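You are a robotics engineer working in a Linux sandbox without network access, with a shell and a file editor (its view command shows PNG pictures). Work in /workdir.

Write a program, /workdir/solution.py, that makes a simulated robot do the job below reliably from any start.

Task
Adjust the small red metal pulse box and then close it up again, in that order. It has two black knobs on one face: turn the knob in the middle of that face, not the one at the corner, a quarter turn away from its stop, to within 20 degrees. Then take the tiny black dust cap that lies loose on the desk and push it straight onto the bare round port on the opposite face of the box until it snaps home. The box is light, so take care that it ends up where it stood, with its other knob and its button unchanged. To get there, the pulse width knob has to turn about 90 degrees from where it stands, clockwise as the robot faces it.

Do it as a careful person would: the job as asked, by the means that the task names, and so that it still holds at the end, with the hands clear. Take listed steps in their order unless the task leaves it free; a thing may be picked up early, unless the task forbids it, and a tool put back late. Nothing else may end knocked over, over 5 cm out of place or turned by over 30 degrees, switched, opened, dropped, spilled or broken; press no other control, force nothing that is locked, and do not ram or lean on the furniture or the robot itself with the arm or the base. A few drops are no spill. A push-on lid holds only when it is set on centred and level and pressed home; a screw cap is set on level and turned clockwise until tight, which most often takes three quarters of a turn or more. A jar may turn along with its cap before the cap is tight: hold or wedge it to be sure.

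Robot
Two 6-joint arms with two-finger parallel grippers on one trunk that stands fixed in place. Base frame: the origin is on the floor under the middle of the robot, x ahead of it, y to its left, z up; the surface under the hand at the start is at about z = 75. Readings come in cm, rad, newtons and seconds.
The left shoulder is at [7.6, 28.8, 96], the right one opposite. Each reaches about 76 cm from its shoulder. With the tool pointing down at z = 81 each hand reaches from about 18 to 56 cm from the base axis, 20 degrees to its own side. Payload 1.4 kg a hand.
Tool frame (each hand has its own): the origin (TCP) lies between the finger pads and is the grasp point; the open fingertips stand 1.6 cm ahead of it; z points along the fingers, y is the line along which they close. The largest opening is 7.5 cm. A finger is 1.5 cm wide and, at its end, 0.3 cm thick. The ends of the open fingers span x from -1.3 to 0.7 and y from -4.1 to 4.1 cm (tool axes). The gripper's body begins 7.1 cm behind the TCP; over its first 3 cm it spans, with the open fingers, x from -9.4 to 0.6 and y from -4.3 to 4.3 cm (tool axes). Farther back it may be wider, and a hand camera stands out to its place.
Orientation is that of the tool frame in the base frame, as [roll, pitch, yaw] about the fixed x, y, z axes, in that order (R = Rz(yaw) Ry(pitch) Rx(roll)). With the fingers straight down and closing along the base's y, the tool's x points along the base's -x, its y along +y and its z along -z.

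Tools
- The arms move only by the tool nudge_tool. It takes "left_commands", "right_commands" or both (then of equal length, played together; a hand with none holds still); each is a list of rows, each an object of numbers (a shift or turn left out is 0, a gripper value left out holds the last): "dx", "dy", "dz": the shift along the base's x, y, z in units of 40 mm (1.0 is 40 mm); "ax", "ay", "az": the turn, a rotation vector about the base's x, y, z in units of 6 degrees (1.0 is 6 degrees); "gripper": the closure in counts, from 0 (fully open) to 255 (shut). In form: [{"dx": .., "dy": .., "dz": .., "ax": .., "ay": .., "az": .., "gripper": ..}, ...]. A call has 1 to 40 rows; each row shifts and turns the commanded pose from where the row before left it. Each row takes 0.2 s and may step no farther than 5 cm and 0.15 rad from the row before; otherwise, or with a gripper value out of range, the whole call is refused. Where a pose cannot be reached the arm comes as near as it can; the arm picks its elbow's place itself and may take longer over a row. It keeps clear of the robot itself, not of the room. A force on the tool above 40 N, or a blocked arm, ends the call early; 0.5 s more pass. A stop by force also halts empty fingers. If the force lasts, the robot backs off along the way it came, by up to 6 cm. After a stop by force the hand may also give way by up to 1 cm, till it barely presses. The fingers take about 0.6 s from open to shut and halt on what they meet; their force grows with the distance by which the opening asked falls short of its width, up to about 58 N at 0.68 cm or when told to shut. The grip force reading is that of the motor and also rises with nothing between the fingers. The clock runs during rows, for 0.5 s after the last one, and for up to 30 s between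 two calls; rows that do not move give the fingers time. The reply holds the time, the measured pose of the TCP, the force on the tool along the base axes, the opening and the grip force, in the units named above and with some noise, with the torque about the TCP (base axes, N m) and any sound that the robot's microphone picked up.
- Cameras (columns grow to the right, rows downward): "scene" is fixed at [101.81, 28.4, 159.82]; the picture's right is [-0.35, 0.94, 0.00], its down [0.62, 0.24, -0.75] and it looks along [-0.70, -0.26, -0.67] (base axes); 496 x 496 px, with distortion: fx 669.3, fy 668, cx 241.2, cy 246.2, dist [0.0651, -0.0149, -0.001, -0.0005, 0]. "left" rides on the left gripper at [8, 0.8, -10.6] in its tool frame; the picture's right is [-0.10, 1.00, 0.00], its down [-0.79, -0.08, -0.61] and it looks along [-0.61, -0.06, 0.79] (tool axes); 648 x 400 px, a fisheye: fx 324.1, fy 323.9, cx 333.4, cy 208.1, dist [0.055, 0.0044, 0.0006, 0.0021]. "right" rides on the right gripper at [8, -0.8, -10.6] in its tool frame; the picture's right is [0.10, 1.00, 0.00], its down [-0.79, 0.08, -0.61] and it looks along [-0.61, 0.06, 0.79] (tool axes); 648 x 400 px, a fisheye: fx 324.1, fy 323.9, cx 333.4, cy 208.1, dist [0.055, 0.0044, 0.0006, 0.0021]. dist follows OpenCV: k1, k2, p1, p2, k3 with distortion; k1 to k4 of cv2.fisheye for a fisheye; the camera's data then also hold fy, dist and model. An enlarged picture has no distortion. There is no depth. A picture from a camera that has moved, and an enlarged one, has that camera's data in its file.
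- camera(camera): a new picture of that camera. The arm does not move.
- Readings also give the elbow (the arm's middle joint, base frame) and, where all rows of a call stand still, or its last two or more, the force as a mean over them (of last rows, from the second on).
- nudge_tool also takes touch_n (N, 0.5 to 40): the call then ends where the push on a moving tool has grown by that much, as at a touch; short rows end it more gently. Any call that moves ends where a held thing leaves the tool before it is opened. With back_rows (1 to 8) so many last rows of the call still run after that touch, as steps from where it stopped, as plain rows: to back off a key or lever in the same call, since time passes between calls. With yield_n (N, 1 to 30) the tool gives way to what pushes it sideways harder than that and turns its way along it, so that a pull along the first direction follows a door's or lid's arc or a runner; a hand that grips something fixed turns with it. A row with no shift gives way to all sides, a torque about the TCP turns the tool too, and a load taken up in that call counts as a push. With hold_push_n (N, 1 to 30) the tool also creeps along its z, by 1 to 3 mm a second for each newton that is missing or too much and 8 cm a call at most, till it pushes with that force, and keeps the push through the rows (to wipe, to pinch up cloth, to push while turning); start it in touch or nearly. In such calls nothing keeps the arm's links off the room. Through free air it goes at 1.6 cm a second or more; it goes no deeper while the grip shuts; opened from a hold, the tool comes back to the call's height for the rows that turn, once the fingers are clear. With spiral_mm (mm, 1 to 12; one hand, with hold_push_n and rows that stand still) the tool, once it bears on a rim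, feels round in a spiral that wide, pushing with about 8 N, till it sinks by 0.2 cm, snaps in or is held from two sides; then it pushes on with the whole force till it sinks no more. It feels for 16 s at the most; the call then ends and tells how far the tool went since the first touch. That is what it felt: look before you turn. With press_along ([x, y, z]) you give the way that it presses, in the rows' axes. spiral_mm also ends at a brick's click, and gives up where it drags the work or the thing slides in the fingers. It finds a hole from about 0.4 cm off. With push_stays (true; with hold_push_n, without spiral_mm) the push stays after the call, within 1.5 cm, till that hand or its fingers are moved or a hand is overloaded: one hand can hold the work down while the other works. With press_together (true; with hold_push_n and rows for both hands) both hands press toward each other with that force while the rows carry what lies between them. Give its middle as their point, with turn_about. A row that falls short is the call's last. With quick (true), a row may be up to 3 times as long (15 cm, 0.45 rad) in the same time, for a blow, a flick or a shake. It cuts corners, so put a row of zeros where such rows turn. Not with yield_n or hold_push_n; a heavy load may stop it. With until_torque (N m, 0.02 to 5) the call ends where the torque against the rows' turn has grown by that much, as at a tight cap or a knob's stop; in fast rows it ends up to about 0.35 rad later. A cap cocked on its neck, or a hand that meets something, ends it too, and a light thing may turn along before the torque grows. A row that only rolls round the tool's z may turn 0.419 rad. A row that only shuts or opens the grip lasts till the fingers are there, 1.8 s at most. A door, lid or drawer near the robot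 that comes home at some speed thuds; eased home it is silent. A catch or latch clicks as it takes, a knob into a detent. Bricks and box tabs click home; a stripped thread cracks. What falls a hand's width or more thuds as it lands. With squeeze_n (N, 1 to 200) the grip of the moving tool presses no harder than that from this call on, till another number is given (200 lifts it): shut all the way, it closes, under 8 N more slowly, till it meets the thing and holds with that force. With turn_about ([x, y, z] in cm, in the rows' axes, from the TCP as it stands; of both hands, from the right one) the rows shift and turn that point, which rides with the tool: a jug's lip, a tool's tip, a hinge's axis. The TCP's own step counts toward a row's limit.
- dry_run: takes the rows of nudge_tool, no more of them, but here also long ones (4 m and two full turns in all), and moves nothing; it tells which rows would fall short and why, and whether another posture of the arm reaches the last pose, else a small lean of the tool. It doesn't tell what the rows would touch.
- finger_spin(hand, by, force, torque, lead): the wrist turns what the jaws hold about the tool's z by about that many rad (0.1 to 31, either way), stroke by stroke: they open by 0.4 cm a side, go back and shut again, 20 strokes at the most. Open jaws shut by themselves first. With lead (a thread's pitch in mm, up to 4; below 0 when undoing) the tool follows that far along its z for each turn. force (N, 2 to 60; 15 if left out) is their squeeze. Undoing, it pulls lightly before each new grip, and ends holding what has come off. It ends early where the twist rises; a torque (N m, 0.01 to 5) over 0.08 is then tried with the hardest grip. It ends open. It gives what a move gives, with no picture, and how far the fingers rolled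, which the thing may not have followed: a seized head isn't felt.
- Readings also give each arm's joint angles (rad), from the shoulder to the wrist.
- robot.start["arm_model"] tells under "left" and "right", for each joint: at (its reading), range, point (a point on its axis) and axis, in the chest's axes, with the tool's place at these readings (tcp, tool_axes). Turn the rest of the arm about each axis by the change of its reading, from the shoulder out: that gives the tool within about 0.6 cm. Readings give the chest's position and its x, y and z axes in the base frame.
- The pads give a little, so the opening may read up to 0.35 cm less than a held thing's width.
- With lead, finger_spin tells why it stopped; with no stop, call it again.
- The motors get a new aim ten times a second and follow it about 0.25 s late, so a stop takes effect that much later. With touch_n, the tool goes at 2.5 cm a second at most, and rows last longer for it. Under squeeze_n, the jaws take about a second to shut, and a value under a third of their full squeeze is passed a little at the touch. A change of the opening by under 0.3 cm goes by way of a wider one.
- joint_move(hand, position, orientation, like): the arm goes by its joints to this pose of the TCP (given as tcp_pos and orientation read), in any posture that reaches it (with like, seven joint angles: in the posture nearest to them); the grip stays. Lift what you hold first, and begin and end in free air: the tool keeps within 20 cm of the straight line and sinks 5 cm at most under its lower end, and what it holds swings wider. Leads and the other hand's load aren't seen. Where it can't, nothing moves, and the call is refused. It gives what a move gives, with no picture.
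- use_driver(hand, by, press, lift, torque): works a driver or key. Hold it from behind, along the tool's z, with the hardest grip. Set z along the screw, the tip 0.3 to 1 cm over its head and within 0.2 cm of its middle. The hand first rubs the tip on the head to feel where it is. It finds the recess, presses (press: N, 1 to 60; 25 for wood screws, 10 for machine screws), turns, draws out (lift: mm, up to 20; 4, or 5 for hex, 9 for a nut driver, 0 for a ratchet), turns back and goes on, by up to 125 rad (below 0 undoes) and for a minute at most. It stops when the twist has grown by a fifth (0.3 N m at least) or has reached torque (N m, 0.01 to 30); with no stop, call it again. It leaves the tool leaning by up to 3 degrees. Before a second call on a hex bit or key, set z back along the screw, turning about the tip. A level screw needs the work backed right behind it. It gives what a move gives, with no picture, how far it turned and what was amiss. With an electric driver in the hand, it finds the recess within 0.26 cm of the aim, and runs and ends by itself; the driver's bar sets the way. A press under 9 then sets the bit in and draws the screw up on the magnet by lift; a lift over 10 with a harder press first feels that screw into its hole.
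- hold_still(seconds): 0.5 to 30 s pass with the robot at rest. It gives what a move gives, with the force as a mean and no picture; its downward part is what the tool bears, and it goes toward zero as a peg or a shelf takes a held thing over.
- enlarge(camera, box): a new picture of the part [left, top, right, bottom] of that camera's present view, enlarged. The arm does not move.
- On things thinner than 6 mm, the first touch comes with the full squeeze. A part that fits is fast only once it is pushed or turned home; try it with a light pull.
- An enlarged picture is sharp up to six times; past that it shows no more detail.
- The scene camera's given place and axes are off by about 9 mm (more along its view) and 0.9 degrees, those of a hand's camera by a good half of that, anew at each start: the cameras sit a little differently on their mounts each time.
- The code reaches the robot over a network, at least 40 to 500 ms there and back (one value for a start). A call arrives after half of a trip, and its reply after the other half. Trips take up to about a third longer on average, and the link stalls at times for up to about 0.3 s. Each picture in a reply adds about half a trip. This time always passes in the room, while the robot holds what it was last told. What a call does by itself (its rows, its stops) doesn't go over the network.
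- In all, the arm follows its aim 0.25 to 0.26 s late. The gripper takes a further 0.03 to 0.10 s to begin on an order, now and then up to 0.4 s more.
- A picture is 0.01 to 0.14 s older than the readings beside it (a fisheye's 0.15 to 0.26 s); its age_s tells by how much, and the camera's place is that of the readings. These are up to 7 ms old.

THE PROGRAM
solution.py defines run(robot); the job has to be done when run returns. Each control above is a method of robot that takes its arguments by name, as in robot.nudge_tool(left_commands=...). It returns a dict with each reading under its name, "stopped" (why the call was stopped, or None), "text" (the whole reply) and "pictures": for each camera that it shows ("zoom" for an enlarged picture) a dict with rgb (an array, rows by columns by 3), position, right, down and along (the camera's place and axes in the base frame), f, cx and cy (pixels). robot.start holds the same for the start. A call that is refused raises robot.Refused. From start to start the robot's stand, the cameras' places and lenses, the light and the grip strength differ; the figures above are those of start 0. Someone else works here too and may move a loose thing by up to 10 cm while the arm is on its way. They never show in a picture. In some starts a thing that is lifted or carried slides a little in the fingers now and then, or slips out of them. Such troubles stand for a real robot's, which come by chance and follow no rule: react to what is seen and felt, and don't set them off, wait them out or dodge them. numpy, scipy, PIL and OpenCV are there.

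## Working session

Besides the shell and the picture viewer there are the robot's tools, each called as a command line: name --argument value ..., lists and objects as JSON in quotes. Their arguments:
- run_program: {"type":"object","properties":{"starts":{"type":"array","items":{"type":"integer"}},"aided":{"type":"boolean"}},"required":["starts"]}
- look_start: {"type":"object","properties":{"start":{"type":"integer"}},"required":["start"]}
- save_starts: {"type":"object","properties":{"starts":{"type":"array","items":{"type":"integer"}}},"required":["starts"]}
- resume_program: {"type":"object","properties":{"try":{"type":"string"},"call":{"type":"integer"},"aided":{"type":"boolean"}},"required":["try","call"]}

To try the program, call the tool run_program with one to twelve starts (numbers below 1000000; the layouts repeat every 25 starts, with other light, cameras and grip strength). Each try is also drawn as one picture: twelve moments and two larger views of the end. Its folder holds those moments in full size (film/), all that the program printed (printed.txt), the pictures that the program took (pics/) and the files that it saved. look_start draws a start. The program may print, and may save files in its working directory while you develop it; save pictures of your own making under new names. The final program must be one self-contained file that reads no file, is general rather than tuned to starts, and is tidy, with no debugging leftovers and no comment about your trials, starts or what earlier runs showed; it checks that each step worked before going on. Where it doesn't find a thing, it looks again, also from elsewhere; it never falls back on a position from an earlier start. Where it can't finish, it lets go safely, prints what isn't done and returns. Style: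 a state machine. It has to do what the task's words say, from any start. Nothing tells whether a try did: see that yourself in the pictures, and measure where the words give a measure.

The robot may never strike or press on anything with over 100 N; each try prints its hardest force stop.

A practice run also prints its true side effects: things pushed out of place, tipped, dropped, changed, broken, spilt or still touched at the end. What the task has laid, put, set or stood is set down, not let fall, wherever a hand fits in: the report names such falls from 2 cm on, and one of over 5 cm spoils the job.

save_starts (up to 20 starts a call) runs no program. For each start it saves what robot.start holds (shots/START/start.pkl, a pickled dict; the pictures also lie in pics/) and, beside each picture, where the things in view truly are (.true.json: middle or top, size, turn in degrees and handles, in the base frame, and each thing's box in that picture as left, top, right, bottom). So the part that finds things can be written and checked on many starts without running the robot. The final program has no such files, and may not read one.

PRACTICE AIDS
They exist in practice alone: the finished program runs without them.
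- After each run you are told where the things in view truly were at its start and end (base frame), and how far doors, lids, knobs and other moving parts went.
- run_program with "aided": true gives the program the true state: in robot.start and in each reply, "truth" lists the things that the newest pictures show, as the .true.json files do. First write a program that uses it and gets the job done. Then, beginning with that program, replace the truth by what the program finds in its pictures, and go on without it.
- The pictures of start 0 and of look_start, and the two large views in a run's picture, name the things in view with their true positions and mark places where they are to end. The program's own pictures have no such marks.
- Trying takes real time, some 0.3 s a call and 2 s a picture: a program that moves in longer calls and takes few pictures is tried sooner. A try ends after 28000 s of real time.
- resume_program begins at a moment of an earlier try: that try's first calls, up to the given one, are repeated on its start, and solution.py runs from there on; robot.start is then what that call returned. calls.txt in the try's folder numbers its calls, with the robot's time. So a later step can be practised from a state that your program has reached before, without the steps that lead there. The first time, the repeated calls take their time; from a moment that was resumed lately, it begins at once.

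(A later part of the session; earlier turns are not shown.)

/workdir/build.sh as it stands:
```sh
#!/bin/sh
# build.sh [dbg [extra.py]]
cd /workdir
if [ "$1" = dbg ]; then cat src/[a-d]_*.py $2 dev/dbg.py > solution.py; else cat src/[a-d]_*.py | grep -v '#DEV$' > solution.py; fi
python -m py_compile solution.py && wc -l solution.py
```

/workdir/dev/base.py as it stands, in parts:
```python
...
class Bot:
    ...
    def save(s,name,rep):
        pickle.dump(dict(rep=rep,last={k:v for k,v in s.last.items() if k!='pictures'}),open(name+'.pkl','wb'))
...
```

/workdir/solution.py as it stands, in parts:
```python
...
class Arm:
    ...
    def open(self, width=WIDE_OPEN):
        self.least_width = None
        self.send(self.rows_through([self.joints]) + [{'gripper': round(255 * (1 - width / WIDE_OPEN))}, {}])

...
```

```bash
cd /workdir && ./build.sh && grep -n "#DEV\|dbg\|truth\|open(" solution.py | grep -v "\.open(\|def open" ; awk 'length>120' solution.py | wc -l; diff <(cat src_v4/[a-d]_*.py | grep -v '#DEV$') solution.py; cp solution.py keep_v5.py
```

```text
1101 solution.py
0
291c291
<     for farther in np.arange(-2, 2.1, 0.4):
---
>     for farther in np.arange(-2.8, 2.9, 0.4):
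471,472c471,472
<         self.listed_mount = self.tool.inv() @ Pose(self.lens['position'], turn(turn_of(axes)))
<         self.mount = self.listed_mount     # the camera in the hand
---
>         self.mount = self.tool.inv() @ Pose(self.lens['position'], turn(turn_of(axes)))     # the camera in the hand
>         self.calibrated = False
670a671
>         self.setbacks = 0
673c674
<         state, visits, setbacks = self.choose, Counter(), 0
---
>         state, visits = self.choose, Counter()
683,684c684,685
<                 setbacks += 1
<                 state = self.regroup if setbacks <= MOST_SETBACKS else self.give_up
---
>                 self.setbacks += 1
>                 state = self.regroup if self.setbacks <= MOST_SETBACKS else self.give_up
686a688,689
>         if not (self.left.calibrated and self.right.calibrated):
>             return self.calibrate
741,750c744,754
<     def look_from(self, viewpoint, arm, other):
<         ahead, aside = viewpoint
<         place = [ahead, aside * arm.side, DESK + 16]
<         other.make_room(place)
<         arm.sweep(Pose(place, DOWN))
< 
<     def calibrate(self, arm):
<         """Correct the camera's listed place by where it sees its own fingertips."""
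<         if arm.mount is not arm.listed_mount:
<             return
---
>     def viewpoints(self, arm):
>         """Take a hand to one place after another to look from. After each setback another place comes first."""
>         for ahead, aside in np.roll(VIEWPOINTS, -self.setbacks, axis=0):
>             place = [ahead, aside * arm.side, DESK + 16]
>             (self.right if arm is self.left else self.left).make_room(place)
>             arm.sweep(Pose(place, DOWN))
>             yield place
> 
>     def calibrate(self):
>         """Correct one camera's listed place by where it sees its own fingertips."""
>         arm = self.right if self.left.calibrated else self.left
752,755c756
<         start = arm.tool
<         for shift in ((0, 0, 0), (-3, 0, 1), (0, 2, 2), (0, -2, 2), (-5, 3, 4), (3, 0, 4)):
<             if any(shift):
<                 arm.line(start.moved(shift))
---
>         for _ in self.viewpoints(arm):
758,759c759,760
<                 arm.mount = offset.inv() @ arm.listed_mount
<                 return
---
>                 arm.mount, arm.calibrated = offset.inv() @ arm.mount, True
>                 return self.choose
833,835c834
<         for viewpoint in [None] + VIEWPOINTS:
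<             if viewpoint:
<                 self.look_from(viewpoint, right, self.left)
---
>         for _ in self.viewpoints(right):
837,843c836,843
<                 to_hand = right.tool.inv()
<                 guesses = [to_hand @ Pose([*xy, DESK + BOX_HEIGHT / 2], spin(z=yaw)) for yaw in range(0, 180, 15)]
<                 view, hiding = right.look(guesses[0].p, 7), fingers(right.width)
<                 box, score = fit_box(view, guesses, hiding, reach=3)
<                 box = max(box, box @ Pose(R=spin(z=180)), key=lambda way: knob_evidence(view, way, hiding))
<                 box, score = fit_box(view, [box], hiding)
<                 if score > 0.6:
---
>                 guess = right.tool.inv() @ Pose([*xy, DESK + BOX_HEIGHT / 2])
>                 view, hiding = right.look(guess.p, 7), fingers(right.width)
>                 headings = [[guess @ Pose(R=spin(z=yaw + more)) for more in (-15, 0, 15)] for yaw in (0, 45, 90, 135)]
>                 box, _ = max((fit_box(view, guesses, hiding, reach=3) for guesses in headings), key=score_of)
>                 turned = box @ Pose(R=spin(z=180))
>                 lead = knob_evidence(view, box, hiding) - knob_evidence(view, turned, hiding)
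>                 box, score = fit_box(view, [box if lead > 0 else turned], hiding)
>                 if score > GOOD_FIT and abs(lead) > 0.25:
852d851
<         self.calibrate(right)
917d915
<         self.calibrate(self.left)
995,996c993
<         for viewpoint in VIEWPOINTS:
<             self.look_from(viewpoint, left, self.right)
---
>         for _ in self.viewpoints(left):
```

run_program --starts '[200,201,202,203,204,205,206,207,208,209,210,211]' --aided false

```text
start 200: the program ran to its end; ended at 310 s after 141 calls; force stops 0; side effects: none; picture: runs/029_start200/film.png
truly, at the start (base frame, cm): pulse width knob middle [30.8, -8.0, 76.2], turned to 0.0 degrees (shut 0.0, open 270.0); pulse box fibre port middle [36.3, -9.8, 76.2], turned 90.0 degrees; green plug middle [39.0, 5.9, 75.3], turned -143.0 degrees; pulse box dust cap middle [47.0, 10.0, 75.5], turned 180.0 degrees; red pulse box middle [33.5, -8.1, 76.1], turned 0.0 degrees; transformer wire middle [37.6, 1.5, 75.3]; transformer wire middle [37.8, 1.4, 75.3]; driver dust cap middle [41.0, 1.2, 75.8], turned -89.0 degrees; pulse rate knob middle [30.9, -6.4, 76.2], turned to 0.0 degrees (shut 0.0, open 270.0); driver board middle [44.5, 1.0, 76.0], turned 1.0 degrees; gate transformer board middle [32.9, -0.7, 76.4], turned -5.0 degrees; 4A gate lead plug middle [49.8, 0.3, 75.3], turned 160.0 degrees; 3A gate lead plug middle [50.3, -1.0, 75.3], turned 137.0 degrees; 2A gate lead plug middle [52.3, -1.3, 75.3], turned -38.0 degrees; yellow-ringed fibre plug's bayonet sleeve middle [56.2, -12.6, 75.9], turned to 0.0 degrees (shut 90.0, open 0.0); white phono tail middle [54.4, -7.6, 75.5]
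truly, at the end (base frame, cm): pulse width knob middle [31.0, -7.7, 76.2], turned to 90.6 degrees (shut 0.0, open 270.0); pulse box fibre port middle [36.5, -9.4, 76.2], turned 90.0 degrees; pulse box power button middle [36.2, -8.1, 76.2], slid to -0.0 (shut 0.0, open 0.2); red pulse box middle [33.7, -7.7, 76.1], turned 0.0 degrees; pulse box dust cap middle [36.9, -9.4, 76.2], turned -90.0 degrees; pulse rate knob middle [31.0, -6.1, 76.2], turned to 0.0 degrees (shut 0.0, open 270.0); gate transformer board middle [32.9, -0.7, 76.4], turned -5.0 degrees; transformer wire middle [37.8, 1.4, 75.3]; transformer wire middle [37.6, 1.5, 75.3]; driver dust cap middle [41.0, 1.2, 75.8], turned -89.0 degrees; driver board middle [44.5, 1.0, 76.0], turned 1.0 degrees; green plug middle [39.0, 5.9, 75.3], turned -143.0 degrees; 3A gate lead plug middle [50.3, -1.0, 75.3], turned 137.0 degrees; 4A gate lead plug middle [49.8, 0.3, 75.3], turned 160.0 degrees; 1A gate lead plug middle [52.1, -3.0, 75.3], turned 155.0 degrees; audio jack plug middle [52.9, -3.5, 76.0], turned -5.0 degrees
truly, parts that move: pulse width knob turns from 0 (shut) to 270 (open) degrees: 0 at the start, 0 to 90.6 on the way, 90.6 at the end; pulse rate knob turns from 0 (shut) to 270 (open) degrees: 0 at the start, 0 to 0 on the way, 0 at the end; yellow-ringed fibre plug's bayonet sleeve turns from 90 (shut) to 0 (open) degrees: 0 at the start, 0 to 0 on the way, 0 at the end; pulse box power button slides from 0 (shut) to 2 (open) mm: -0 at the start, -0 to -0 on the way, -0 at the end
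The knob is turned, the cap is on and the box is in its place.

start 201: the program ran to its end; ended at 408 s after 196 calls; force stops 0; side effects: none; picture: runs/029_start201/film.png
truly, at the start (base frame, cm): pulse width knob middle [35.8, -13.0, 76.2], turned to 0.0 degrees (shut 0.0, open 270.0); pulse box fibre port middle [41.3, -14.8, 76.2], turned 90.0 degrees; green plug middle [44.0, 0.9, 75.3], turned -143.0 degrees; gate transformer board middle [37.9, -5.7, 76.4], turned -5.0 degrees; transformer wire middle [42.6, -3.5, 75.3]; transformer wire middle [42.8, -3.6, 75.3]; driver dust cap middle [46.0, -3.8, 75.8], turned -89.0 degrees; pulse rate knob middle [35.9, -11.4, 76.2], turned to 0.0 degrees (shut 0.0, open 270.0); pulse box dust cap middle [52.0, 5.0, 75.5], turned 180.0 degrees; red pulse box middle [38.5, -13.1, 76.1], turned 0.0 degrees; pulse box power button middle [41.0, -13.5, 76.2], slid to -0.0 (shut 0.0, open 0.2); driver board middle [49.5, -4.0, 76.0], turned 1.0 degrees; audio jack plug middle [57.9, -8.5, 76.0], turned -5.0 degrees; white phono plug middle [59.5, -8.5, 75.9], turned -26.0 degrees; number 4 gate lead middle [64.0, -2.3, 75.2]; driver power lead middle [64.2, -2.2, 75.2]
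truly, at the end (base frame, cm): pulse width knob middle [35.5, -13.0, 76.2], turned to 89.3 degrees (shut 0.0, open 270.0); pulse box fibre port middle [41.0, -14.8, 76.2], turned 90.0 degrees; pulse box power button middle [40.7, -13.5, 76.2], slid to -0.0 (shut 0.0, open 0.2); red pulse box middle [38.2, -13.1, 76.1], turned 0.0 degrees; pulse box dust cap middle [41.4, -14.8, 76.2], turned -90.0 degrees; pulse rate knob middle [35.5, -11.4, 76.2], turned to 0.0 degrees (shut 0.0, open 270.0); gate transformer board middle [37.9, -5.7, 76.4], turned -5.0 degrees; transformer wire middle [42.8, -3.6, 75.3]; transformer wire middle [42.6, -3.5, 75.3]; driver dust cap middle [46.0, -3.8, 75.8], turned -89.0 degrees; driver board middle [49.5, -4.0, 76.0], turned 1.0 degrees; green plug middle [44.0, 0.9, 75.3], turned -143.0 degrees; 3A gate lead plug middle [55.3, -6.0, 75.3], turned 137.0 degrees; 1A gate lead plug middle [57.1, -8.0, 75.3], turned 155.0 degrees; audio jack plug middle [57.9, -8.5, 76.0], turned -5.0 degrees; 2A gate lead plug middle [57.3, -6.3, 75.3], turned -38.0 degrees
truly, parts that move: pulse width knob turns from 0 (shut) to 270 (open) degrees: 0 at the start, 0 to 89.3 on the way, 89.3 at the end; pulse rate knob turns from 0 (shut) to 270 (open) degrees: 0 at the start, 0 to 0 on the way, 0 at the end; pulse box power button slides from 0 (shut) to 2 (open) mm: -0 at the start, -0 to -0 on the way, -0 at the end
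Setback: the box slid down in the fingers.
Setback: the right hand lost what it held.
Setback: the box slid down in the fingers.
Setback: the right hand lost what it held.
Setback: the box slid down in the fingers.
Setback: the right hand lost what it held.
The knob is turned, the cap is on and the box is in its place.

start 202: the program ran to its end; ended at 309 s after 149 calls; force stops 0; side effects: none; picture: runs/029_start202/film.png
truly, at the start (base frame, cm): pulse width knob middle [35.8, -8.0, 76.2], turned to 0.0 degrees (shut 0.0, open 270.0); pulse box fibre port middle [41.3, -9.8, 76.2], turned 90.0 degrees; pulse rate knob middle [35.9, -6.4, 76.2], turned to 0.0 degrees (shut 0.0, open 270.0); red pulse box middle [38.5, -8.1, 76.1], turned 0.0 degrees; gate transformer board middle [37.9, -0.7, 76.4], turned -5.0 degrees; transformer wire middle [42.6, 1.5, 75.3]; transformer wire middle [42.8, 1.4, 75.3]; driver dust cap middle [46.0, 1.2, 75.8], turned -89.0 degrees; green plug middle [44.0, 5.9, 75.3], turned -143.0 degrees; driver board middle [49.5, 1.0, 76.0], turned 1.0 degrees; pulse box dust cap middle [52.0, 10.0, 75.5], turned 180.0 degrees; 3A gate lead plug middle [55.3, -1.0, 75.3], turned 137.0 degrees; 4A gate lead plug middle [54.8, 0.3, 75.3], turned 160.0 degrees; black twist tie middle [58.5, -8.1, 75.5]; audio jack plug middle [57.9, -3.5, 76.0], turned -5.0 degrees; 1A gate lead plug middle [57.1, -3.0, 75.3], turned 155.0 degrees
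truly, at the end (base frame, cm): pulse width knob middle [35.6, -8.0, 76.2], turned to 90.2 degrees (shut 0.0, open 270.0); pulse box fibre port middle [41.1, -9.8, 76.2], turned 90.0 degrees; pulse box power button middle [40.8, -8.5, 76.2], slid to -0.0 (shut 0.0, open 0.2); pulse box dust cap middle [41.5, -9.8, 76.2], turned -90.0 degrees; red pulse box middle [38.3, -8.1, 76.1], turned 0.0 degrees; pulse rate knob middle [35.6, -6.4, 76.2], turned to 0.0 degrees (shut 0.0, open 270.0); gate transformer board middle [37.9, -0.7, 76.4], turned -5.0 degrees; transformer wire middle [42.8, 1.4, 75.3]; transformer wire middle [42.6, 1.5, 75.3]; driver dust cap middle [46.0, 1.2, 75.8], turned -89.0 degrees; driver board middle [49.5, 1.0, 76.0], turned 1.0 degrees; green plug middle [44.0, 5.9, 75.3], turned -143.0 degrees; 3A gate lead plug middle [55.3, -1.0, 75.3], turned 137.0 degrees; 4A gate lead plug middle [54.8, 0.3, 75.3], turned 160.0 degrees; 1A gate lead plug middle [57.1, -3.0, 75.3], turned 155.0 degrees; audio jack plug middle [57.9, -3.5, 76.0], turned -5.0 degrees
truly, parts that move: pulse width knob turns from 0 (shut) to 270 (open) degrees: 0 at the start, 0 to 90.2 on the way, 90.2 at the end; pulse rate knob turns from 0 (shut) to 270 (open) degrees: 0 at the start, 0 to 0 on the way, 0 at the end; phase switch slides from 0 (shut) to 2 (open) mm: 0 at the start, 0 to 0 on the way, 0 at the end; pulse box power button slides from 0 (shut) to 2 (open) mm: -0 at the start, -0 to -0 on the way, -0 at the end
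Setback: the box slid down in the fingers.
The knob is turned, the cap is on and the box is in its place.

start 203: the program ran to its end; ended at 294 s after 135 calls; force stops 0; side effects: none; picture: runs/029_start203/film.png
truly, at the start (base frame, cm): pulse width knob middle [30.8, -8.0, 76.2], turned to 0.0 degrees (shut 0.0, open 270.0); pulse box fibre port middle [36.3, -9.8, 76.2], turned 90.0 degrees; green plug middle [39.0, 5.9, 75.3], turned -143.0 degrees; pulse box dust cap middle [47.0, 10.0, 75.5], turned 180.0 degrees; transformer wire middle [37.6, 1.5, 75.3]; driver dust cap middle [41.0, 1.2, 75.8], turned -89.0 degrees; transformer wire middle [37.8, 1.4, 75.3]; driver board middle [44.5, 1.0, 76.0], turned 1.0 degrees; gate transformer board middle [32.9, -0.7, 76.4], turned -5.0 degrees; red pulse box middle [33.5, -8.1, 76.1], turned 0.0 degrees; 4A gate lead plug middle [49.8, 0.3, 75.3], turned 160.0 degrees; pulse rate knob middle [30.9, -6.4, 76.2], turned to 0.0 degrees (shut 0.0, open 270.0); 3A gate lead plug middle [50.3, -1.0, 75.3], turned 137.0 degrees; 2A gate lead plug middle [52.3, -1.3, 75.3], turned -38.0 degrees; 1A gate lead plug middle [52.1, -3.0, 75.3], turned 155.0 degrees; audio jack plug middle [52.9, -3.5, 76.0], turned -5.0 degrees
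truly, at the end (base frame, cm): pulse width knob middle [30.5, -7.8, 76.2], turned to 90.1 degrees (shut 0.0, open 270.0); pulse box fibre port middle [36.0, -9.5, 76.2], turned 90.0 degrees; pulse box power button middle [35.7, -8.3, 76.2], slid to -0.0 (shut 0.0, open 0.2); red pulse box middle [33.2, -7.9, 76.1], turned 0.0 degrees; pulse box dust cap middle [36.4, -9.5, 76.2], turned -90.0 degrees; pulse rate knob middle [30.5, -6.2, 76.2], turned to 0.0 degrees (shut 0.0, open 270.0); gate transformer board middle [32.9, -0.7, 76.4], turned -5.0 degrees; transformer wire middle [37.8, 1.4, 75.3]; transformer wire middle [37.6, 1.5, 75.3]; driver dust cap middle [41.0, 1.2, 75.8], turned -89.0 degrees; driver board middle [44.5, 1.0, 76.0], turned 1.0 degrees; green plug middle [39.0, 5.9, 75.3], turned -143.0 degrees; 3A gate lead plug middle [50.3, -1.0, 75.3], turned 137.0 degrees; 4A gate lead plug middle [49.8, 0.3, 75.3], turned 160.0 degrees; 1A gate lead plug middle [52.1, -3.0, 75.3], turned 155.0 degrees; audio jack plug middle [52.9, -3.5, 76.0], turned -5.0 degrees
truly, parts that move: pulse width knob turns from 0 (shut) to 270 (open) degrees: 0 at the start, 0 to 90.1 on the way, 90.1 at the end; pulse rate knob turns from 0 (shut) to 270 (open) degrees: 0 at the start, 0 to 0 on the way, 0 at the end; pulse box power button slides from 0 (shut) to 2 (open) mm: -0 at the start, -0 to -0 on the way, -0 at the end
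The knob is turned, the cap is on and the box is in its place.

start 204: the program ran to its end; ended at 330 s after 144 calls; force stops 0; side effects: none; picture: runs/029_start204/film.png
truly, at the start (base frame, cm): pulse width knob middle [35.8, -13.0, 76.2], turned to 0.0 degrees (shut 0.0, open 270.0); pulse box fibre port middle [41.3, -14.8, 76.2], turned 90.0 degrees; pulse rate knob middle [35.9, -11.4, 76.2], turned to 0.0 degrees (shut 0.0, open 270.0); red pulse box middle [38.5, -13.1, 76.1], turned 0.0 degrees; pulse box power button middle [41.0, -13.5, 76.2], slid to -0.0 (shut 0.0, open 0.2); gate transformer board middle [37.9, -5.7, 76.4], turned -5.0 degrees; green plug middle [44.0, 0.9, 75.3], turned -143.0 degrees; transformer wire middle [42.6, -3.5, 75.3]; transformer wire middle [42.8, -3.6, 75.3]; driver dust cap middle [46.0, -3.8, 75.8], turned -89.0 degrees; driver board middle [49.5, -4.0, 76.0], turned 1.0 degrees; pulse box dust cap middle [52.0, 5.0, 75.5], turned 180.0 degrees; audio jack plug middle [57.9, -8.5, 76.0], turned -5.0 degrees; white phono plug middle [59.5, -8.5, 75.9], turned -26.0 degrees; black audio lead middle [61.5, -13.4, 75.2]; orange fibre lead middle [61.6, -12.8, 75.4]
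truly, at the end (base frame, cm): pulse width knob middle [36.1, -12.8, 76.2], turned to 90.6 degrees (shut 0.0, open 270.0); pulse box fibre port middle [41.6, -14.6, 76.2], turned 89.0 degrees; pulse box power button middle [41.3, -13.3, 76.2], slid to -0.0 (shut 0.0, open 0.2); red pulse box middle [38.8, -12.9, 76.1], turned -1.0 degrees; pulse box dust cap middle [42.0, -14.6, 76.2], turned -91.0 degrees; pulse rate knob middle [36.1, -11.2, 76.2], turned to 0.0 degrees (shut 0.0, open 270.0); gate transformer board middle [37.9, -5.7, 76.4], turned -5.0 degrees; transformer wire middle [42.8, -3.6, 75.3]; transformer wire middle [42.6, -3.5, 75.3]; driver dust cap middle [46.0, -3.8, 75.8], turned -89.0 degrees; driver board middle [49.5, -4.0, 76.0], turned 1.0 degrees; green plug middle [44.0, 0.9, 75.3], turned -143.0 degrees; 3A gate lead plug middle [55.3, -6.0, 75.3], turned 137.0 degrees; 4A gate lead plug middle [54.8, -4.7, 75.3], turned 160.0 degrees; 1A gate lead plug middle [57.1, -8.0, 75.3], turned 155.0 degrees; audio jack plug middle [57.9, -8.5, 76.0], turned -5.0 degrees
truly, parts that move: pulse width knob turns from 0 (shut) to 270 (open) degrees: 0 at the start, 0 to 90.6 on the way, 90.6 at the end; pulse rate knob turns from 0 (shut) to 270 (open) degrees: 0 at the start, 0 to 0 on the way, 0 at the end; pulse box power button slides from 0 (shut) to 2 (open) mm: -0 at the start, -0 to -0 on the way, -0 at the end; phase switch slides from 0 (shut) to 2 (open) mm: 0 at the start, 0 to 0 on the way, 0 at the end
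The knob is turned, the cap is on and the box is in its place.

start 205: the program ran to its end; ended at 271 s after 132 calls; force stops 0; side effects: none; picture: runs/029_start205/film.png
truly, at the start (base frame, cm): pulse width knob middle [35.8, -8.0, 76.2], turned to 0.0 degrees (shut 0.0, open 270.0); pulse box fibre port middle [41.3, -9.8, 76.2], turned 90.0 degrees; pulse rate knob middle [35.9, -6.4, 76.2], turned to 0.0 degrees (shut 0.0, open 270.0); red pulse box middle [38.5, -8.1, 76.1], turned 0.0 degrees; pulse box power button middle [41.0, -8.5, 76.2], slid to -0.0 (shut 0.0, open 0.2); gate transformer board middle [37.9, -0.7, 76.4], turned -5.0 degrees; green plug middle [44.0, 5.9, 75.3], turned -143.0 degrees; transformer wire middle [42.6, 1.5, 75.3]; transformer wire middle [42.8, 1.4, 75.3]; driver dust cap middle [46.0, 1.2, 75.8], turned -89.0 degrees; pulse box dust cap middle [52.0, 10.0, 75.5], turned 180.0 degrees; driver board middle [49.5, 1.0, 76.0], turned 1.0 degrees; audio jack plug middle [57.9, -3.5, 76.0], turned -5.0 degrees; white phono plug middle [59.5, -3.5, 75.9], turned -26.0 degrees; black audio lead middle [61.5, -8.4, 75.2]; orange fibre lead middle [61.6, -7.8, 75.4]
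truly, at the end (base frame, cm): pulse width knob middle [35.9, -8.1, 76.2], turned to 90.3 degrees (shut 0.0, open 270.0); pulse box fibre port middle [41.4, -9.8, 76.2], turned 90.0 degrees; pulse box power button middle [41.1, -8.5, 76.2], slid to -0.0 (shut 0.0, open 0.2); pulse box dust cap middle [41.8, -9.8, 76.2], turned -90.0 degrees; red pulse box middle [38.6, -8.1, 76.1], turned 0.0 degrees; pulse rate knob middle [35.9, -6.5, 76.2], turned to 0.0 degrees (shut 0.0, open 270.0); gate transformer board middle [37.9, -0.7, 76.4], turned -5.0 degrees; transformer wire middle [42.8, 1.4, 75.3]; transformer wire middle [42.6, 1.5, 75.3]; driver dust cap middle [46.0, 1.2, 75.8], turned -89.0 degrees; driver board middle [49.5, 1.0, 76.0], turned 1.0 degrees; green plug middle [44.0, 5.9, 75.3], turned -143.0 degrees; 3A gate lead plug middle [55.3, -1.0, 75.3], turned 137.0 degrees; 4A gate lead plug middle [54.8, 0.3, 75.3], turned 160.0 degrees; 1A gate lead plug middle [57.1, -3.0, 75.3], turned 155.0 degrees; audio jack plug middle [57.9, -3.5, 76.0], turned -5.0 degrees
truly, parts that move: pulse width knob turns from 0 (shut) to 270 (open) degrees: 0 at the start, 0 to 90.3 on the way, 90.3 at the end; pulse rate knob turns from 0 (shut) to 270 (open) degrees: 0 at the start, 0 to 0 on the way, 0 at the end; pulse box power button slides from 0 (shut) to 2 (open) mm: -0 at the start, -0 to -0 on the way, -0 at the end
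The knob is turned, the cap is on and the box is in its place.

start 206: the program ran to its end; ended at 297 s after 145 calls; force stops 0; side effects: none; picture: runs/029_start206/film.png
truly, at the start (base frame, cm): pulse width knob middle [30.8, -8.0, 76.2], turned to 0.0 degrees (shut 0.0, open 270.0); pulse box fibre port middle [36.3, -9.8, 76.2], turned 90.0 degrees; red pulse box middle [33.5, -8.1, 76.1], turned 0.0 degrees; pulse rate knob middle [30.9, -6.4, 76.2], turned to 0.0 degrees (shut 0.0, open 270.0); pulse box power button middle [36.0, -8.5, 76.2], slid to -0.0 (shut 0.0, open 0.2); green plug middle [39.0, 5.9, 75.3], turned -143.0 degrees; gate transformer board middle [32.9, -0.7, 76.4], turned -5.0 degrees; transformer wire middle [37.6, 1.5, 75.3]; transformer wire middle [37.8, 1.4, 75.3]; driver dust cap middle [41.0, 1.2, 75.8], turned -89.0 degrees; pulse box dust cap middle [47.0, 10.0, 75.5], turned 180.0 degrees; driver board middle [44.5, 1.0, 76.0], turned 1.0 degrees; audio jack plug middle [52.9, -3.5, 76.0], turned -5.0 degrees; white phono plug middle [54.5, -3.5, 75.9], turned -26.0 degrees; yellow-ringed fibre plug middle [57.4, -12.4, 75.8], turned 96.0 degrees; red phono plug middle [55.5, -3.8, 75.5], turned -38.0 degrees
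truly, at the end (base frame, cm): pulse width knob middle [30.5, -8.0, 76.2], turned to 89.4 degrees (shut 0.0, open 270.0); pulse box fibre port middle [36.0, -9.7, 76.2], turned 90.0 degrees; pulse box power button middle [35.7, -8.4, 76.2], slid to -0.0 (shut 0.0, open 0.2); pulse box dust cap middle [36.4, -9.7, 76.2], turned -90.0 degrees; red pulse box middle [33.2, -8.0, 76.1], turned 0.0 degrees; pulse rate knob middle [30.5, -6.3, 76.2], turned to 0.0 degrees (shut 0.0, open 270.0); gate transformer board middle [32.9, -0.7, 76.4], turned -5.0 degrees; transformer wire middle [37.8, 1.4, 75.3]; transformer wire middle [37.6, 1.5, 75.3]; driver dust cap middle [41.0, 1.2, 75.8], turned -89.0 degrees; driver board middle [44.5, 1.0, 76.0], turned 1.0 degrees; green plug middle [39.0, 5.9, 75.3], turned -143.0 degrees; 3A gate lead plug middle [50.3, -1.0, 75.3], turned 137.0 degrees; 4A gate lead plug middle [49.8, 0.3, 75.3], turned 160.0 degrees; 1A gate lead plug middle [52.1, -3.0, 75.3], turned 155.0 degrees; audio jack plug middle [52.9, -3.5, 76.0], turned -5.0 degrees
truly, parts that move: pulse width knob turns from 0 (shut) to 270 (open) degrees: 0 at the start, 0 to 89.4 on the way, 89.4 at the end; pulse rate knob turns from 0 (shut) to 270 (open) degrees: 0 at the start, 0 to 0 on the way, 0 at the end; pulse box power button slides from 0 (shut) to 2 (open) mm: -0 at the start, -0 to -0 on the way, -0 at the end; yellow-ringed fibre plug's bayonet sleeve turns from 90 (shut) to 0 (open) degrees: 0 at the start, 0 to 0 on the way, 0 at the end
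The knob is turned, the cap is on and the box is in its place.

start 207: the program ran to its end; ended at 314 s after 138 calls; force stops 0; side effects: none; picture: runs/029_start207/film.png
truly, at the start (base frame, cm): pulse width knob middle [35.8, -13.0, 76.2], turned to 0.0 degrees (shut 0.0, open 270.0); pulse box fibre port middle [41.3, -14.8, 76.2], turned 90.0 degrees; pulse rate knob middle [35.9, -11.4, 76.2], turned to 0.0 degrees (shut 0.0, open 270.0); red pulse box middle [38.5, -13.1, 76.1], turned 0.0 degrees; pulse box power button middle [41.0, -13.5, 76.2], slid to -0.0 (shut 0.0, open 0.2); gate transformer board middle [37.9, -5.7, 76.4], turned -5.0 degrees; green plug middle [44.0, 0.9, 75.3], turned -143.0 degrees; transformer wire middle [42.6, -3.5, 75.3]; transformer wire middle [42.8, -3.6, 75.3]; driver dust cap middle [46.0, -3.8, 75.8], turned -89.0 degrees; driver board middle [49.5, -4.0, 76.0], turned 1.0 degrees; pulse box dust cap middle [52.0, 5.0, 75.5], turned 180.0 degrees; 4A gate lead plug middle [54.8, -4.7, 75.3], turned 160.0 degrees; 3A gate lead plug middle [55.3, -6.0, 75.3], turned 137.0 degrees; audio jack plug middle [57.9, -8.5, 76.0], turned -5.0 degrees; white phono plug middle [59.5, -8.5, 75.9], turned -26.0 degrees
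truly, at the end (base frame, cm): pulse width knob middle [35.9, -13.0, 76.2], turned to 90.6 degrees (shut 0.0, open 270.0); pulse box fibre port middle [41.4, -14.7, 76.2], turned 89.0 degrees; pulse box power button middle [41.1, -13.5, 76.2], slid to -0.0 (shut 0.0, open 0.2); red pulse box middle [38.6, -13.1, 76.1], turned -1.0 degrees; pulse box dust cap middle [41.8, -14.8, 76.2], turned -91.0 degrees; pulse rate knob middle [35.9, -11.4, 76.2], turned to 0.0 degrees (shut 0.0, open 270.0); gate transformer board middle [37.9, -5.7, 76.4], turned -5.0 degrees; transformer wire middle [42.8, -3.6, 75.3]; transformer wire middle [42.6, -3.5, 75.3]; driver dust cap middle [46.0, -3.8, 75.8], turned -89.0 degrees; driver board middle [49.5, -4.0, 76.0], turned 1.0 degrees; green plug middle [44.0, 0.9, 75.3], turned -143.0 degrees; 3A gate lead plug middle [55.3, -6.0, 75.3], turned 137.0 degrees; 4A gate lead plug middle [54.8, -4.7, 75.3], turned 160.0 degrees; 1A gate lead plug middle [57.1, -8.0, 75.3], turned 155.0 degrees; audio jack plug middle [57.9, -8.5, 76.0], turned -5.0 degrees
truly, parts that move: pulse width knob turns from 0 (shut) to 270 (open) degrees: 0 at the start, 0 to 90.6 on the way, 90.6 at the end; pulse rate knob turns from 0 (shut) to 270 (open) degrees: 0 at the start, 0 to 0 on the way, 0 at the end; pulse box power button slides from 0 (shut) to 2 (open) mm: -0 at the start, -0 to -0 on the way, -0 at the end
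The knob is turned, the cap is on and the box is in its place.

start 208: the program ran to its end; ended at 263 s after 134 calls; force stops 0; side effects: none; picture: runs/029_start208/film.png
truly, at the start (base frame, cm): pulse width knob middle [35.8, -8.0, 76.2], turned to 0.0 degrees (shut 0.0, open 270.0); pulse box fibre port middle [41.3, -9.8, 76.2], turned 90.0 degrees; red pulse box middle [38.5, -8.1, 76.1], turned 0.0 degrees; pulse rate knob middle [35.9, -6.4, 76.2], turned to 0.0 degrees (shut 0.0, open 270.0); gate transformer board middle [37.9, -0.7, 76.4], turned -5.0 degrees; green plug middle [44.0, 5.9, 75.3], turned -143.0 degrees; transformer wire middle [42.6, 1.5, 75.3]; transformer wire middle [42.8, 1.4, 75.3]; driver dust cap middle [46.0, 1.2, 75.8], turned -89.0 degrees; driver board middle [49.5, 1.0, 76.0], turned 1.0 degrees; pulse box dust cap middle [52.0, 10.0, 75.5], turned 180.0 degrees; black twist tie middle [58.5, -8.1, 75.5]; 3A gate lead plug middle [55.3, -1.0, 75.3], turned 137.0 degrees; white phono tail middle [59.4, -7.6, 75.5]; audio jack plug middle [57.9, -3.5, 76.0], turned -5.0 degrees; 1A gate lead plug middle [57.1, -3.0, 75.3], turned 155.0 degrees
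truly, at the end (base frame, cm): pulse width knob middle [35.9, -7.9, 76.2], turned to 90.2 degrees (shut 0.0, open 270.0); pulse box fibre port middle [41.4, -9.6, 76.2], turned 90.0 degrees; pulse box power button middle [41.1, -8.3, 76.2], slid to -0.0 (shut 0.0, open 0.2); red pulse box middle [38.6, -7.9, 76.1], turned 0.0 degrees; pulse box dust cap middle [41.8, -9.6, 76.2], turned -90.0 degrees; pulse rate knob middle [35.9, -6.3, 76.2], turned to 0.0 degrees (shut 0.0, open 270.0); gate transformer board middle [37.9, -0.7, 76.4], turned -5.0 degrees; transformer wire middle [42.8, 1.4, 75.3]; transformer wire middle [42.6, 1.5, 75.3]; driver dust cap middle [46.0, 1.2, 75.8], turned -89.0 degrees; driver board middle [49.5, 1.0, 76.0], turned 1.0 degrees; green plug middle [44.0, 5.9, 75.3], turned -143.0 degrees; 3A gate lead plug middle [55.3, -1.0, 75.3], turned 137.0 degrees; 4A gate lead plug middle [54.8, 0.3, 75.3], turned 160.0 degrees; 1A gate lead plug middle [57.1, -3.0, 75.3], turned 155.0 degrees; audio jack plug middle [57.9, -3.5, 76.0], turned -5.0 degrees
truly, parts that move: pulse width knob turns from 0 (shut) to 270 (open) degrees: 0 at the start, 0 to 90.2 on the way, 90.2 at the end; pulse rate knob turns from 0 (shut) to 270 (open) degrees: 0 at the start, 0 to 0 on the way, 0 at the end; phase switch slides from 0 (shut) to 2 (open) mm: 0 at the start, 0 to 0 on the way, 0 at the end; pulse box power button slides from 0 (shut) to 2 (open) mm: -0 at the start, -0 to -0 on the way, -0 at the end
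The knob is turned, the cap is on and the box is in its place.

start 209: the program ran to its end; ended at 323 s after 143 calls; force stops 0; side effects: none; picture: runs/029_start209/film.png
truly, at the start (base frame, cm): pulse width knob middle [30.8, -8.0, 76.2], turned to 0.0 degrees (shut 0.0, open 270.0); pulse box fibre port middle [36.3, -9.8, 76.2], turned 90.0 degrees; pulse box power button middle [36.0, -8.5, 76.2], slid to -0.0 (shut 0.0, open 0.2); red pulse box middle [33.5, -8.1, 76.1], turned 0.0 degrees; pulse rate knob middle [30.9, -6.4, 76.2], turned to 0.0 degrees (shut 0.0, open 270.0); gate transformer board middle [32.9, -0.7, 76.4], turned -5.0 degrees; green plug middle [39.0, 5.9, 75.3], turned -143.0 degrees; transformer wire middle [37.6, 1.5, 75.3]; transformer wire middle [37.8, 1.4, 75.3]; driver dust cap middle [41.0, 1.2, 75.8], turned -89.0 degrees; pulse box dust cap middle [47.0, 10.0, 75.5], turned 180.0 degrees; driver board middle [44.5, 1.0, 76.0], turned 1.0 degrees; yellow-ringed fibre plug middle [57.4, -12.4, 75.8], turned 96.0 degrees; 3A gate lead plug middle [50.3, -1.0, 75.3], turned 137.0 degrees; black audio lead middle [56.5, -8.4, 75.2]; 4A gate lead plug middle [49.8, 0.3, 75.3], turned 160.0 degrees
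truly, at the end (base frame, cm): pulse width knob middle [30.7, -8.2, 76.2], turned to 90.4 degrees (shut 0.0, open 270.0); pulse box fibre port middle [36.2, -9.9, 76.2], turned 90.0 degrees; pulse box power button middle [35.8, -8.6, 76.2], slid to -0.0 (shut 0.0, open 0.2); red pulse box middle [33.3, -8.2, 76.1], turned 0.0 degrees; pulse box dust cap middle [36.6, -9.9, 76.2], turned -90.0 degrees; pulse rate knob middle [30.7, -6.5, 76.2], turned to 0.0 degrees (shut 0.0, open 270.0); gate transformer board middle [32.9, -0.7, 76.4], turned -5.0 degrees; transformer wire middle [37.8, 1.4, 75.3]; transformer wire middle [37.6, 1.5, 75.3]; driver dust cap middle [41.0, 1.2, 75.8], turned -89.0 degrees; driver board middle [44.5, 1.0, 76.0], turned 1.0 degrees; green plug middle [39.0, 5.9, 75.3], turned -143.0 degrees; 3A gate lead plug middle [50.3, -1.0, 75.3], turned 137.0 degrees; 4A gate lead plug middle [49.8, 0.3, 75.3], turned 160.0 degrees; 1A gate lead plug middle [52.1, -3.0, 75.3], turned 155.0 degrees; audio jack plug middle [52.9, -3.5, 76.0], turned -5.0 degrees
truly, parts that move: pulse width knob turns from 0 (shut) to 270 (open) degrees: 0 at the start, 0 to 90.4 on the way, 90.4 at the end; pulse box power button slides from 0 (shut) to 2 (open) mm: -0 at the start, -0 to -0 on the way, -0 at the end; pulse rate knob turns from 0 (shut) to 270 (open) degrees: 0 at the start, 0 to 0 on the way, 0 at the end; yellow-ringed fibre plug's bayonet sleeve turns from 90 (shut) to 0 (open) degrees: 0 at the start, 0 to 0 on the way, 0 at the end; phase switch slides from 0 (shut) to 2 (open) mm: 0 at the start, 0 to 0 on the way, 0 at the end
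The knob is turned, the cap is on and the box is in its place.

start 210: the program ran to its end; ended at 295 s after 144 calls; force stops 0; side effects: none; picture: runs/029_start210/film.png
truly, at the start (base frame, cm): pulse width knob middle [35.8, -13.0, 76.2], turned to 0.0 degrees (shut 0.0, open 270.0); pulse box fibre port middle [41.3, -14.8, 76.2], turned 90.0 degrees; red pulse box middle [38.5, -13.1, 76.1], turned 0.0 degrees; pulse rate knob middle [35.9, -11.4, 76.2], turned to 0.0 degrees (shut 0.0, open 270.0); pulse box power button middle [41.0, -13.5, 76.2], slid to -0.0 (shut 0.0, open 0.2); green plug middle [44.0, 0.9, 75.3], turned -143.0 degrees; gate transformer board middle [37.9, -5.7, 76.4], turned -5.0 degrees; transformer wire middle [42.6, -3.5, 75.3]; transformer wire middle [42.8, -3.6, 75.3]; driver dust cap middle [46.0, -3.8, 75.8], turned -89.0 degrees; pulse box dust cap middle [52.0, 5.0, 75.5], turned 180.0 degrees; driver board middle [49.5, -4.0, 76.0], turned 1.0 degrees; 4A gate lead plug middle [54.8, -4.7, 75.3], turned 160.0 degrees; 3A gate lead plug middle [55.3, -6.0, 75.3], turned 137.0 degrees; white phono tail middle [59.4, -12.6, 75.5]; black audio lead middle [61.5, -13.4, 75.2]
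truly, at the end (base frame, cm): pulse width knob middle [35.8, -13.0, 76.2], turned to 89.8 degrees (shut 0.0, open 270.0); pulse box fibre port middle [41.3, -14.8, 76.2], turned 89.0 degrees; pulse box power button middle [41.0, -13.5, 76.2], slid to -0.0 (shut 0.0, open 0.2); red pulse box middle [38.5, -13.1, 76.1], turned -1.0 degrees; pulse box dust cap middle [41.7, -14.8, 76.2], turned -91.0 degrees; pulse rate knob middle [35.8, -11.4, 76.2], turned to 0.0 degrees (shut 0.0, open 270.0); gate transformer board middle [37.9, -5.7, 76.4], turned -5.0 degrees; transformer wire middle [42.8, -3.6, 75.3]; transformer wire middle [42.6, -3.5, 75.3]; driver dust cap middle [46.0, -3.8, 75.8], turned -89.0 degrees; driver board middle [49.5, -4.0, 76.0], turned 1.0 degrees; green plug middle [44.0, 0.9, 75.3], turned -143.0 degrees; 3A gate lead plug middle [55.3, -6.0, 75.3], turned 137.0 degrees; 4A gate lead plug middle [54.8, -4.7, 75.3], turned 160.0 degrees; 1A gate lead plug middle [57.1, -8.0, 75.3], turned 155.0 degrees; audio jack plug middle [57.9, -8.5, 76.0], turned -5.0 degrees
truly, parts that move: pulse width knob turns from 0 (shut) to 270 (open) degrees: 0 at the start, 0 to 89.8 on the way, 89.8 at the end; pulse rate knob turns from 0 (shut) to 270 (open) degrees: 0 at the start, 0 to 0 on the way, 0 at the end; pulse box power button slides from 0 (shut) to 2 (open) mm: -0 at the start, -0 to -0 on the way, -0 at the end
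The knob is turned, the cap is on and the box is in its place.

start 211: the program ran to its end; ended at 288 s after 139 calls; force stops 0; side effects: none; picture: runs/029_start211/film.png
truly, at the start (base frame, cm): pulse width knob middle [35.8, -8.0, 76.2], turned to 0.0 degrees (shut 0.0, open 270.0); pulse box fibre port middle [41.3, -9.8, 76.2], turned 90.0 degrees; red pulse box middle [38.5, -8.1, 76.1], turned 0.0 degrees; gate transformer board middle [37.9, -0.7, 76.4], turned -5.0 degrees; pulse rate knob middle [35.9, -6.4, 76.2], turned to 0.0 degrees (shut 0.0, open 270.0); green plug middle [44.0, 5.9, 75.3], turned -143.0 degrees; transformer wire middle [42.6, 1.5, 75.3]; transformer wire middle [42.8, 1.4, 75.3]; driver dust cap middle [46.0, 1.2, 75.8], turned -89.0 degrees; driver board middle [49.5, 1.0, 76.0], turned 1.0 degrees; pulse box dust cap middle [52.0, 10.0, 75.5], turned 180.0 degrees; 4A gate lead plug middle [54.8, 0.3, 75.3], turned 160.0 degrees; 3A gate lead plug middle [55.3, -1.0, 75.3], turned 137.0 degrees; black twist tie middle [58.5, -8.1, 75.5]; yellow-ringed fibre plug's bayonet sleeve middle [61.2, -12.6, 75.9], turned to 0.0 degrees (shut 90.0, open 0.0); white phono tail middle [59.4, -7.6, 75.5]
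truly, at the end (base frame, cm): pulse width knob middle [35.5, -8.2, 76.2], turned to 90.6 degrees (shut 0.0, open 270.0); pulse box fibre port middle [41.0, -9.9, 76.2], turned 90.0 degrees; pulse box power button middle [40.7, -8.7, 76.2], slid to -0.0 (shut 0.0, open 0.2); pulse box dust cap middle [41.4, -9.9, 76.2], turned -90.0 degrees; red pulse box middle [38.2, -8.2, 76.1], turned 0.0 degrees; pulse rate knob middle [35.5, -6.6, 76.2], turned to 0.0 degrees (shut 0.0, open 270.0); gate transformer board middle [37.9, -0.7, 76.4], turned -5.0 degrees; transformer wire middle [42.8, 1.4, 75.3]; transformer wire middle [42.6, 1.5, 75.3]; driver dust cap middle [46.0, 1.2, 75.8], turned -89.0 degrees; driver board middle [49.5, 1.0, 76.0], turned 1.0 degrees; green plug middle [44.0, 5.9, 75.3], turned -143.0 degrees; 3A gate lead plug middle [55.3, -1.0, 75.3], turned 137.0 degrees; 4A gate lead plug middle [54.8, 0.3, 75.3], turned 160.0 degrees; 1A gate lead plug middle [57.1, -3.0, 75.3], turned 155.0 degrees; audio jack plug middle [57.9, -3.5, 76.0], turned -5.0 degrees
truly, parts that move: pulse width knob turns from 0 (shut) to 270 (open) degrees: 0 at the start, 0 to 90.6 on the way, 90.6 at the end; pulse rate knob turns from 0 (shut) to 270 (open) degrees: 0 at the start, 0 to 0 on the way, 0 at the end; yellow-ringed fibre plug's bayonet sleeve turns from 90 (shut) to 0 (open) degrees: 0 at the start, 0 to 0 on the way, 0 at the end; phase switch slides from 0 (shut) to 2 (open) mm: 0 at the start, 0 to 0 on the way, 0 at the end; pulse box power button slides from 0 (shut) to 2 (open) mm: -0 at the start, -0 to -0 on the way, -0 at the end
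The knob is turned, the cap is on and the box is in its place.
```

```bash
cd /workdir && cmp solution.py keep_v5.py && cmp solution.py runs/029_start200/solution.py; python - <<'E'
from PIL import Image, ImageDraw
import glob
W=400; out=Image.new('RGB',(W*4,W*3))
for k,d in enumerate(sorted(glob.glob('runs/029_*'))):
    f=sorted(glob.glob(d+'/pics/*_zoom.png'),key=lambda f:int(f.split('/')[-1].split('_')[0]))[-1]
    im=Image.open(f).convert('RGB').resize((W,W)); ImageDraw.Draw(im).text((5,5),d[-3:],fill=(255,255,0)); out.paste(im,(k%4*W,k//4*W))
out.save('/tmp/last.png')
E
grep -c "Setback" runs/029_*/printed.txt
```

```text
runs/029_start200/printed.txt:0
runs/029_start201/printed.txt:6
runs/029_start202/printed.txt:1
runs/029_start203/printed.txt:0
runs/029_start204/printed.txt:0
runs/029_start205/printed.txt:0
runs/029_start206/printed.txt:0
runs/029_start207/printed.txt:0
runs/029_start208/printed.txt:0
runs/029_start209/printed.txt:0
runs/029_start210/printed.txt:0
runs/029_start211/printed.txt:0
```

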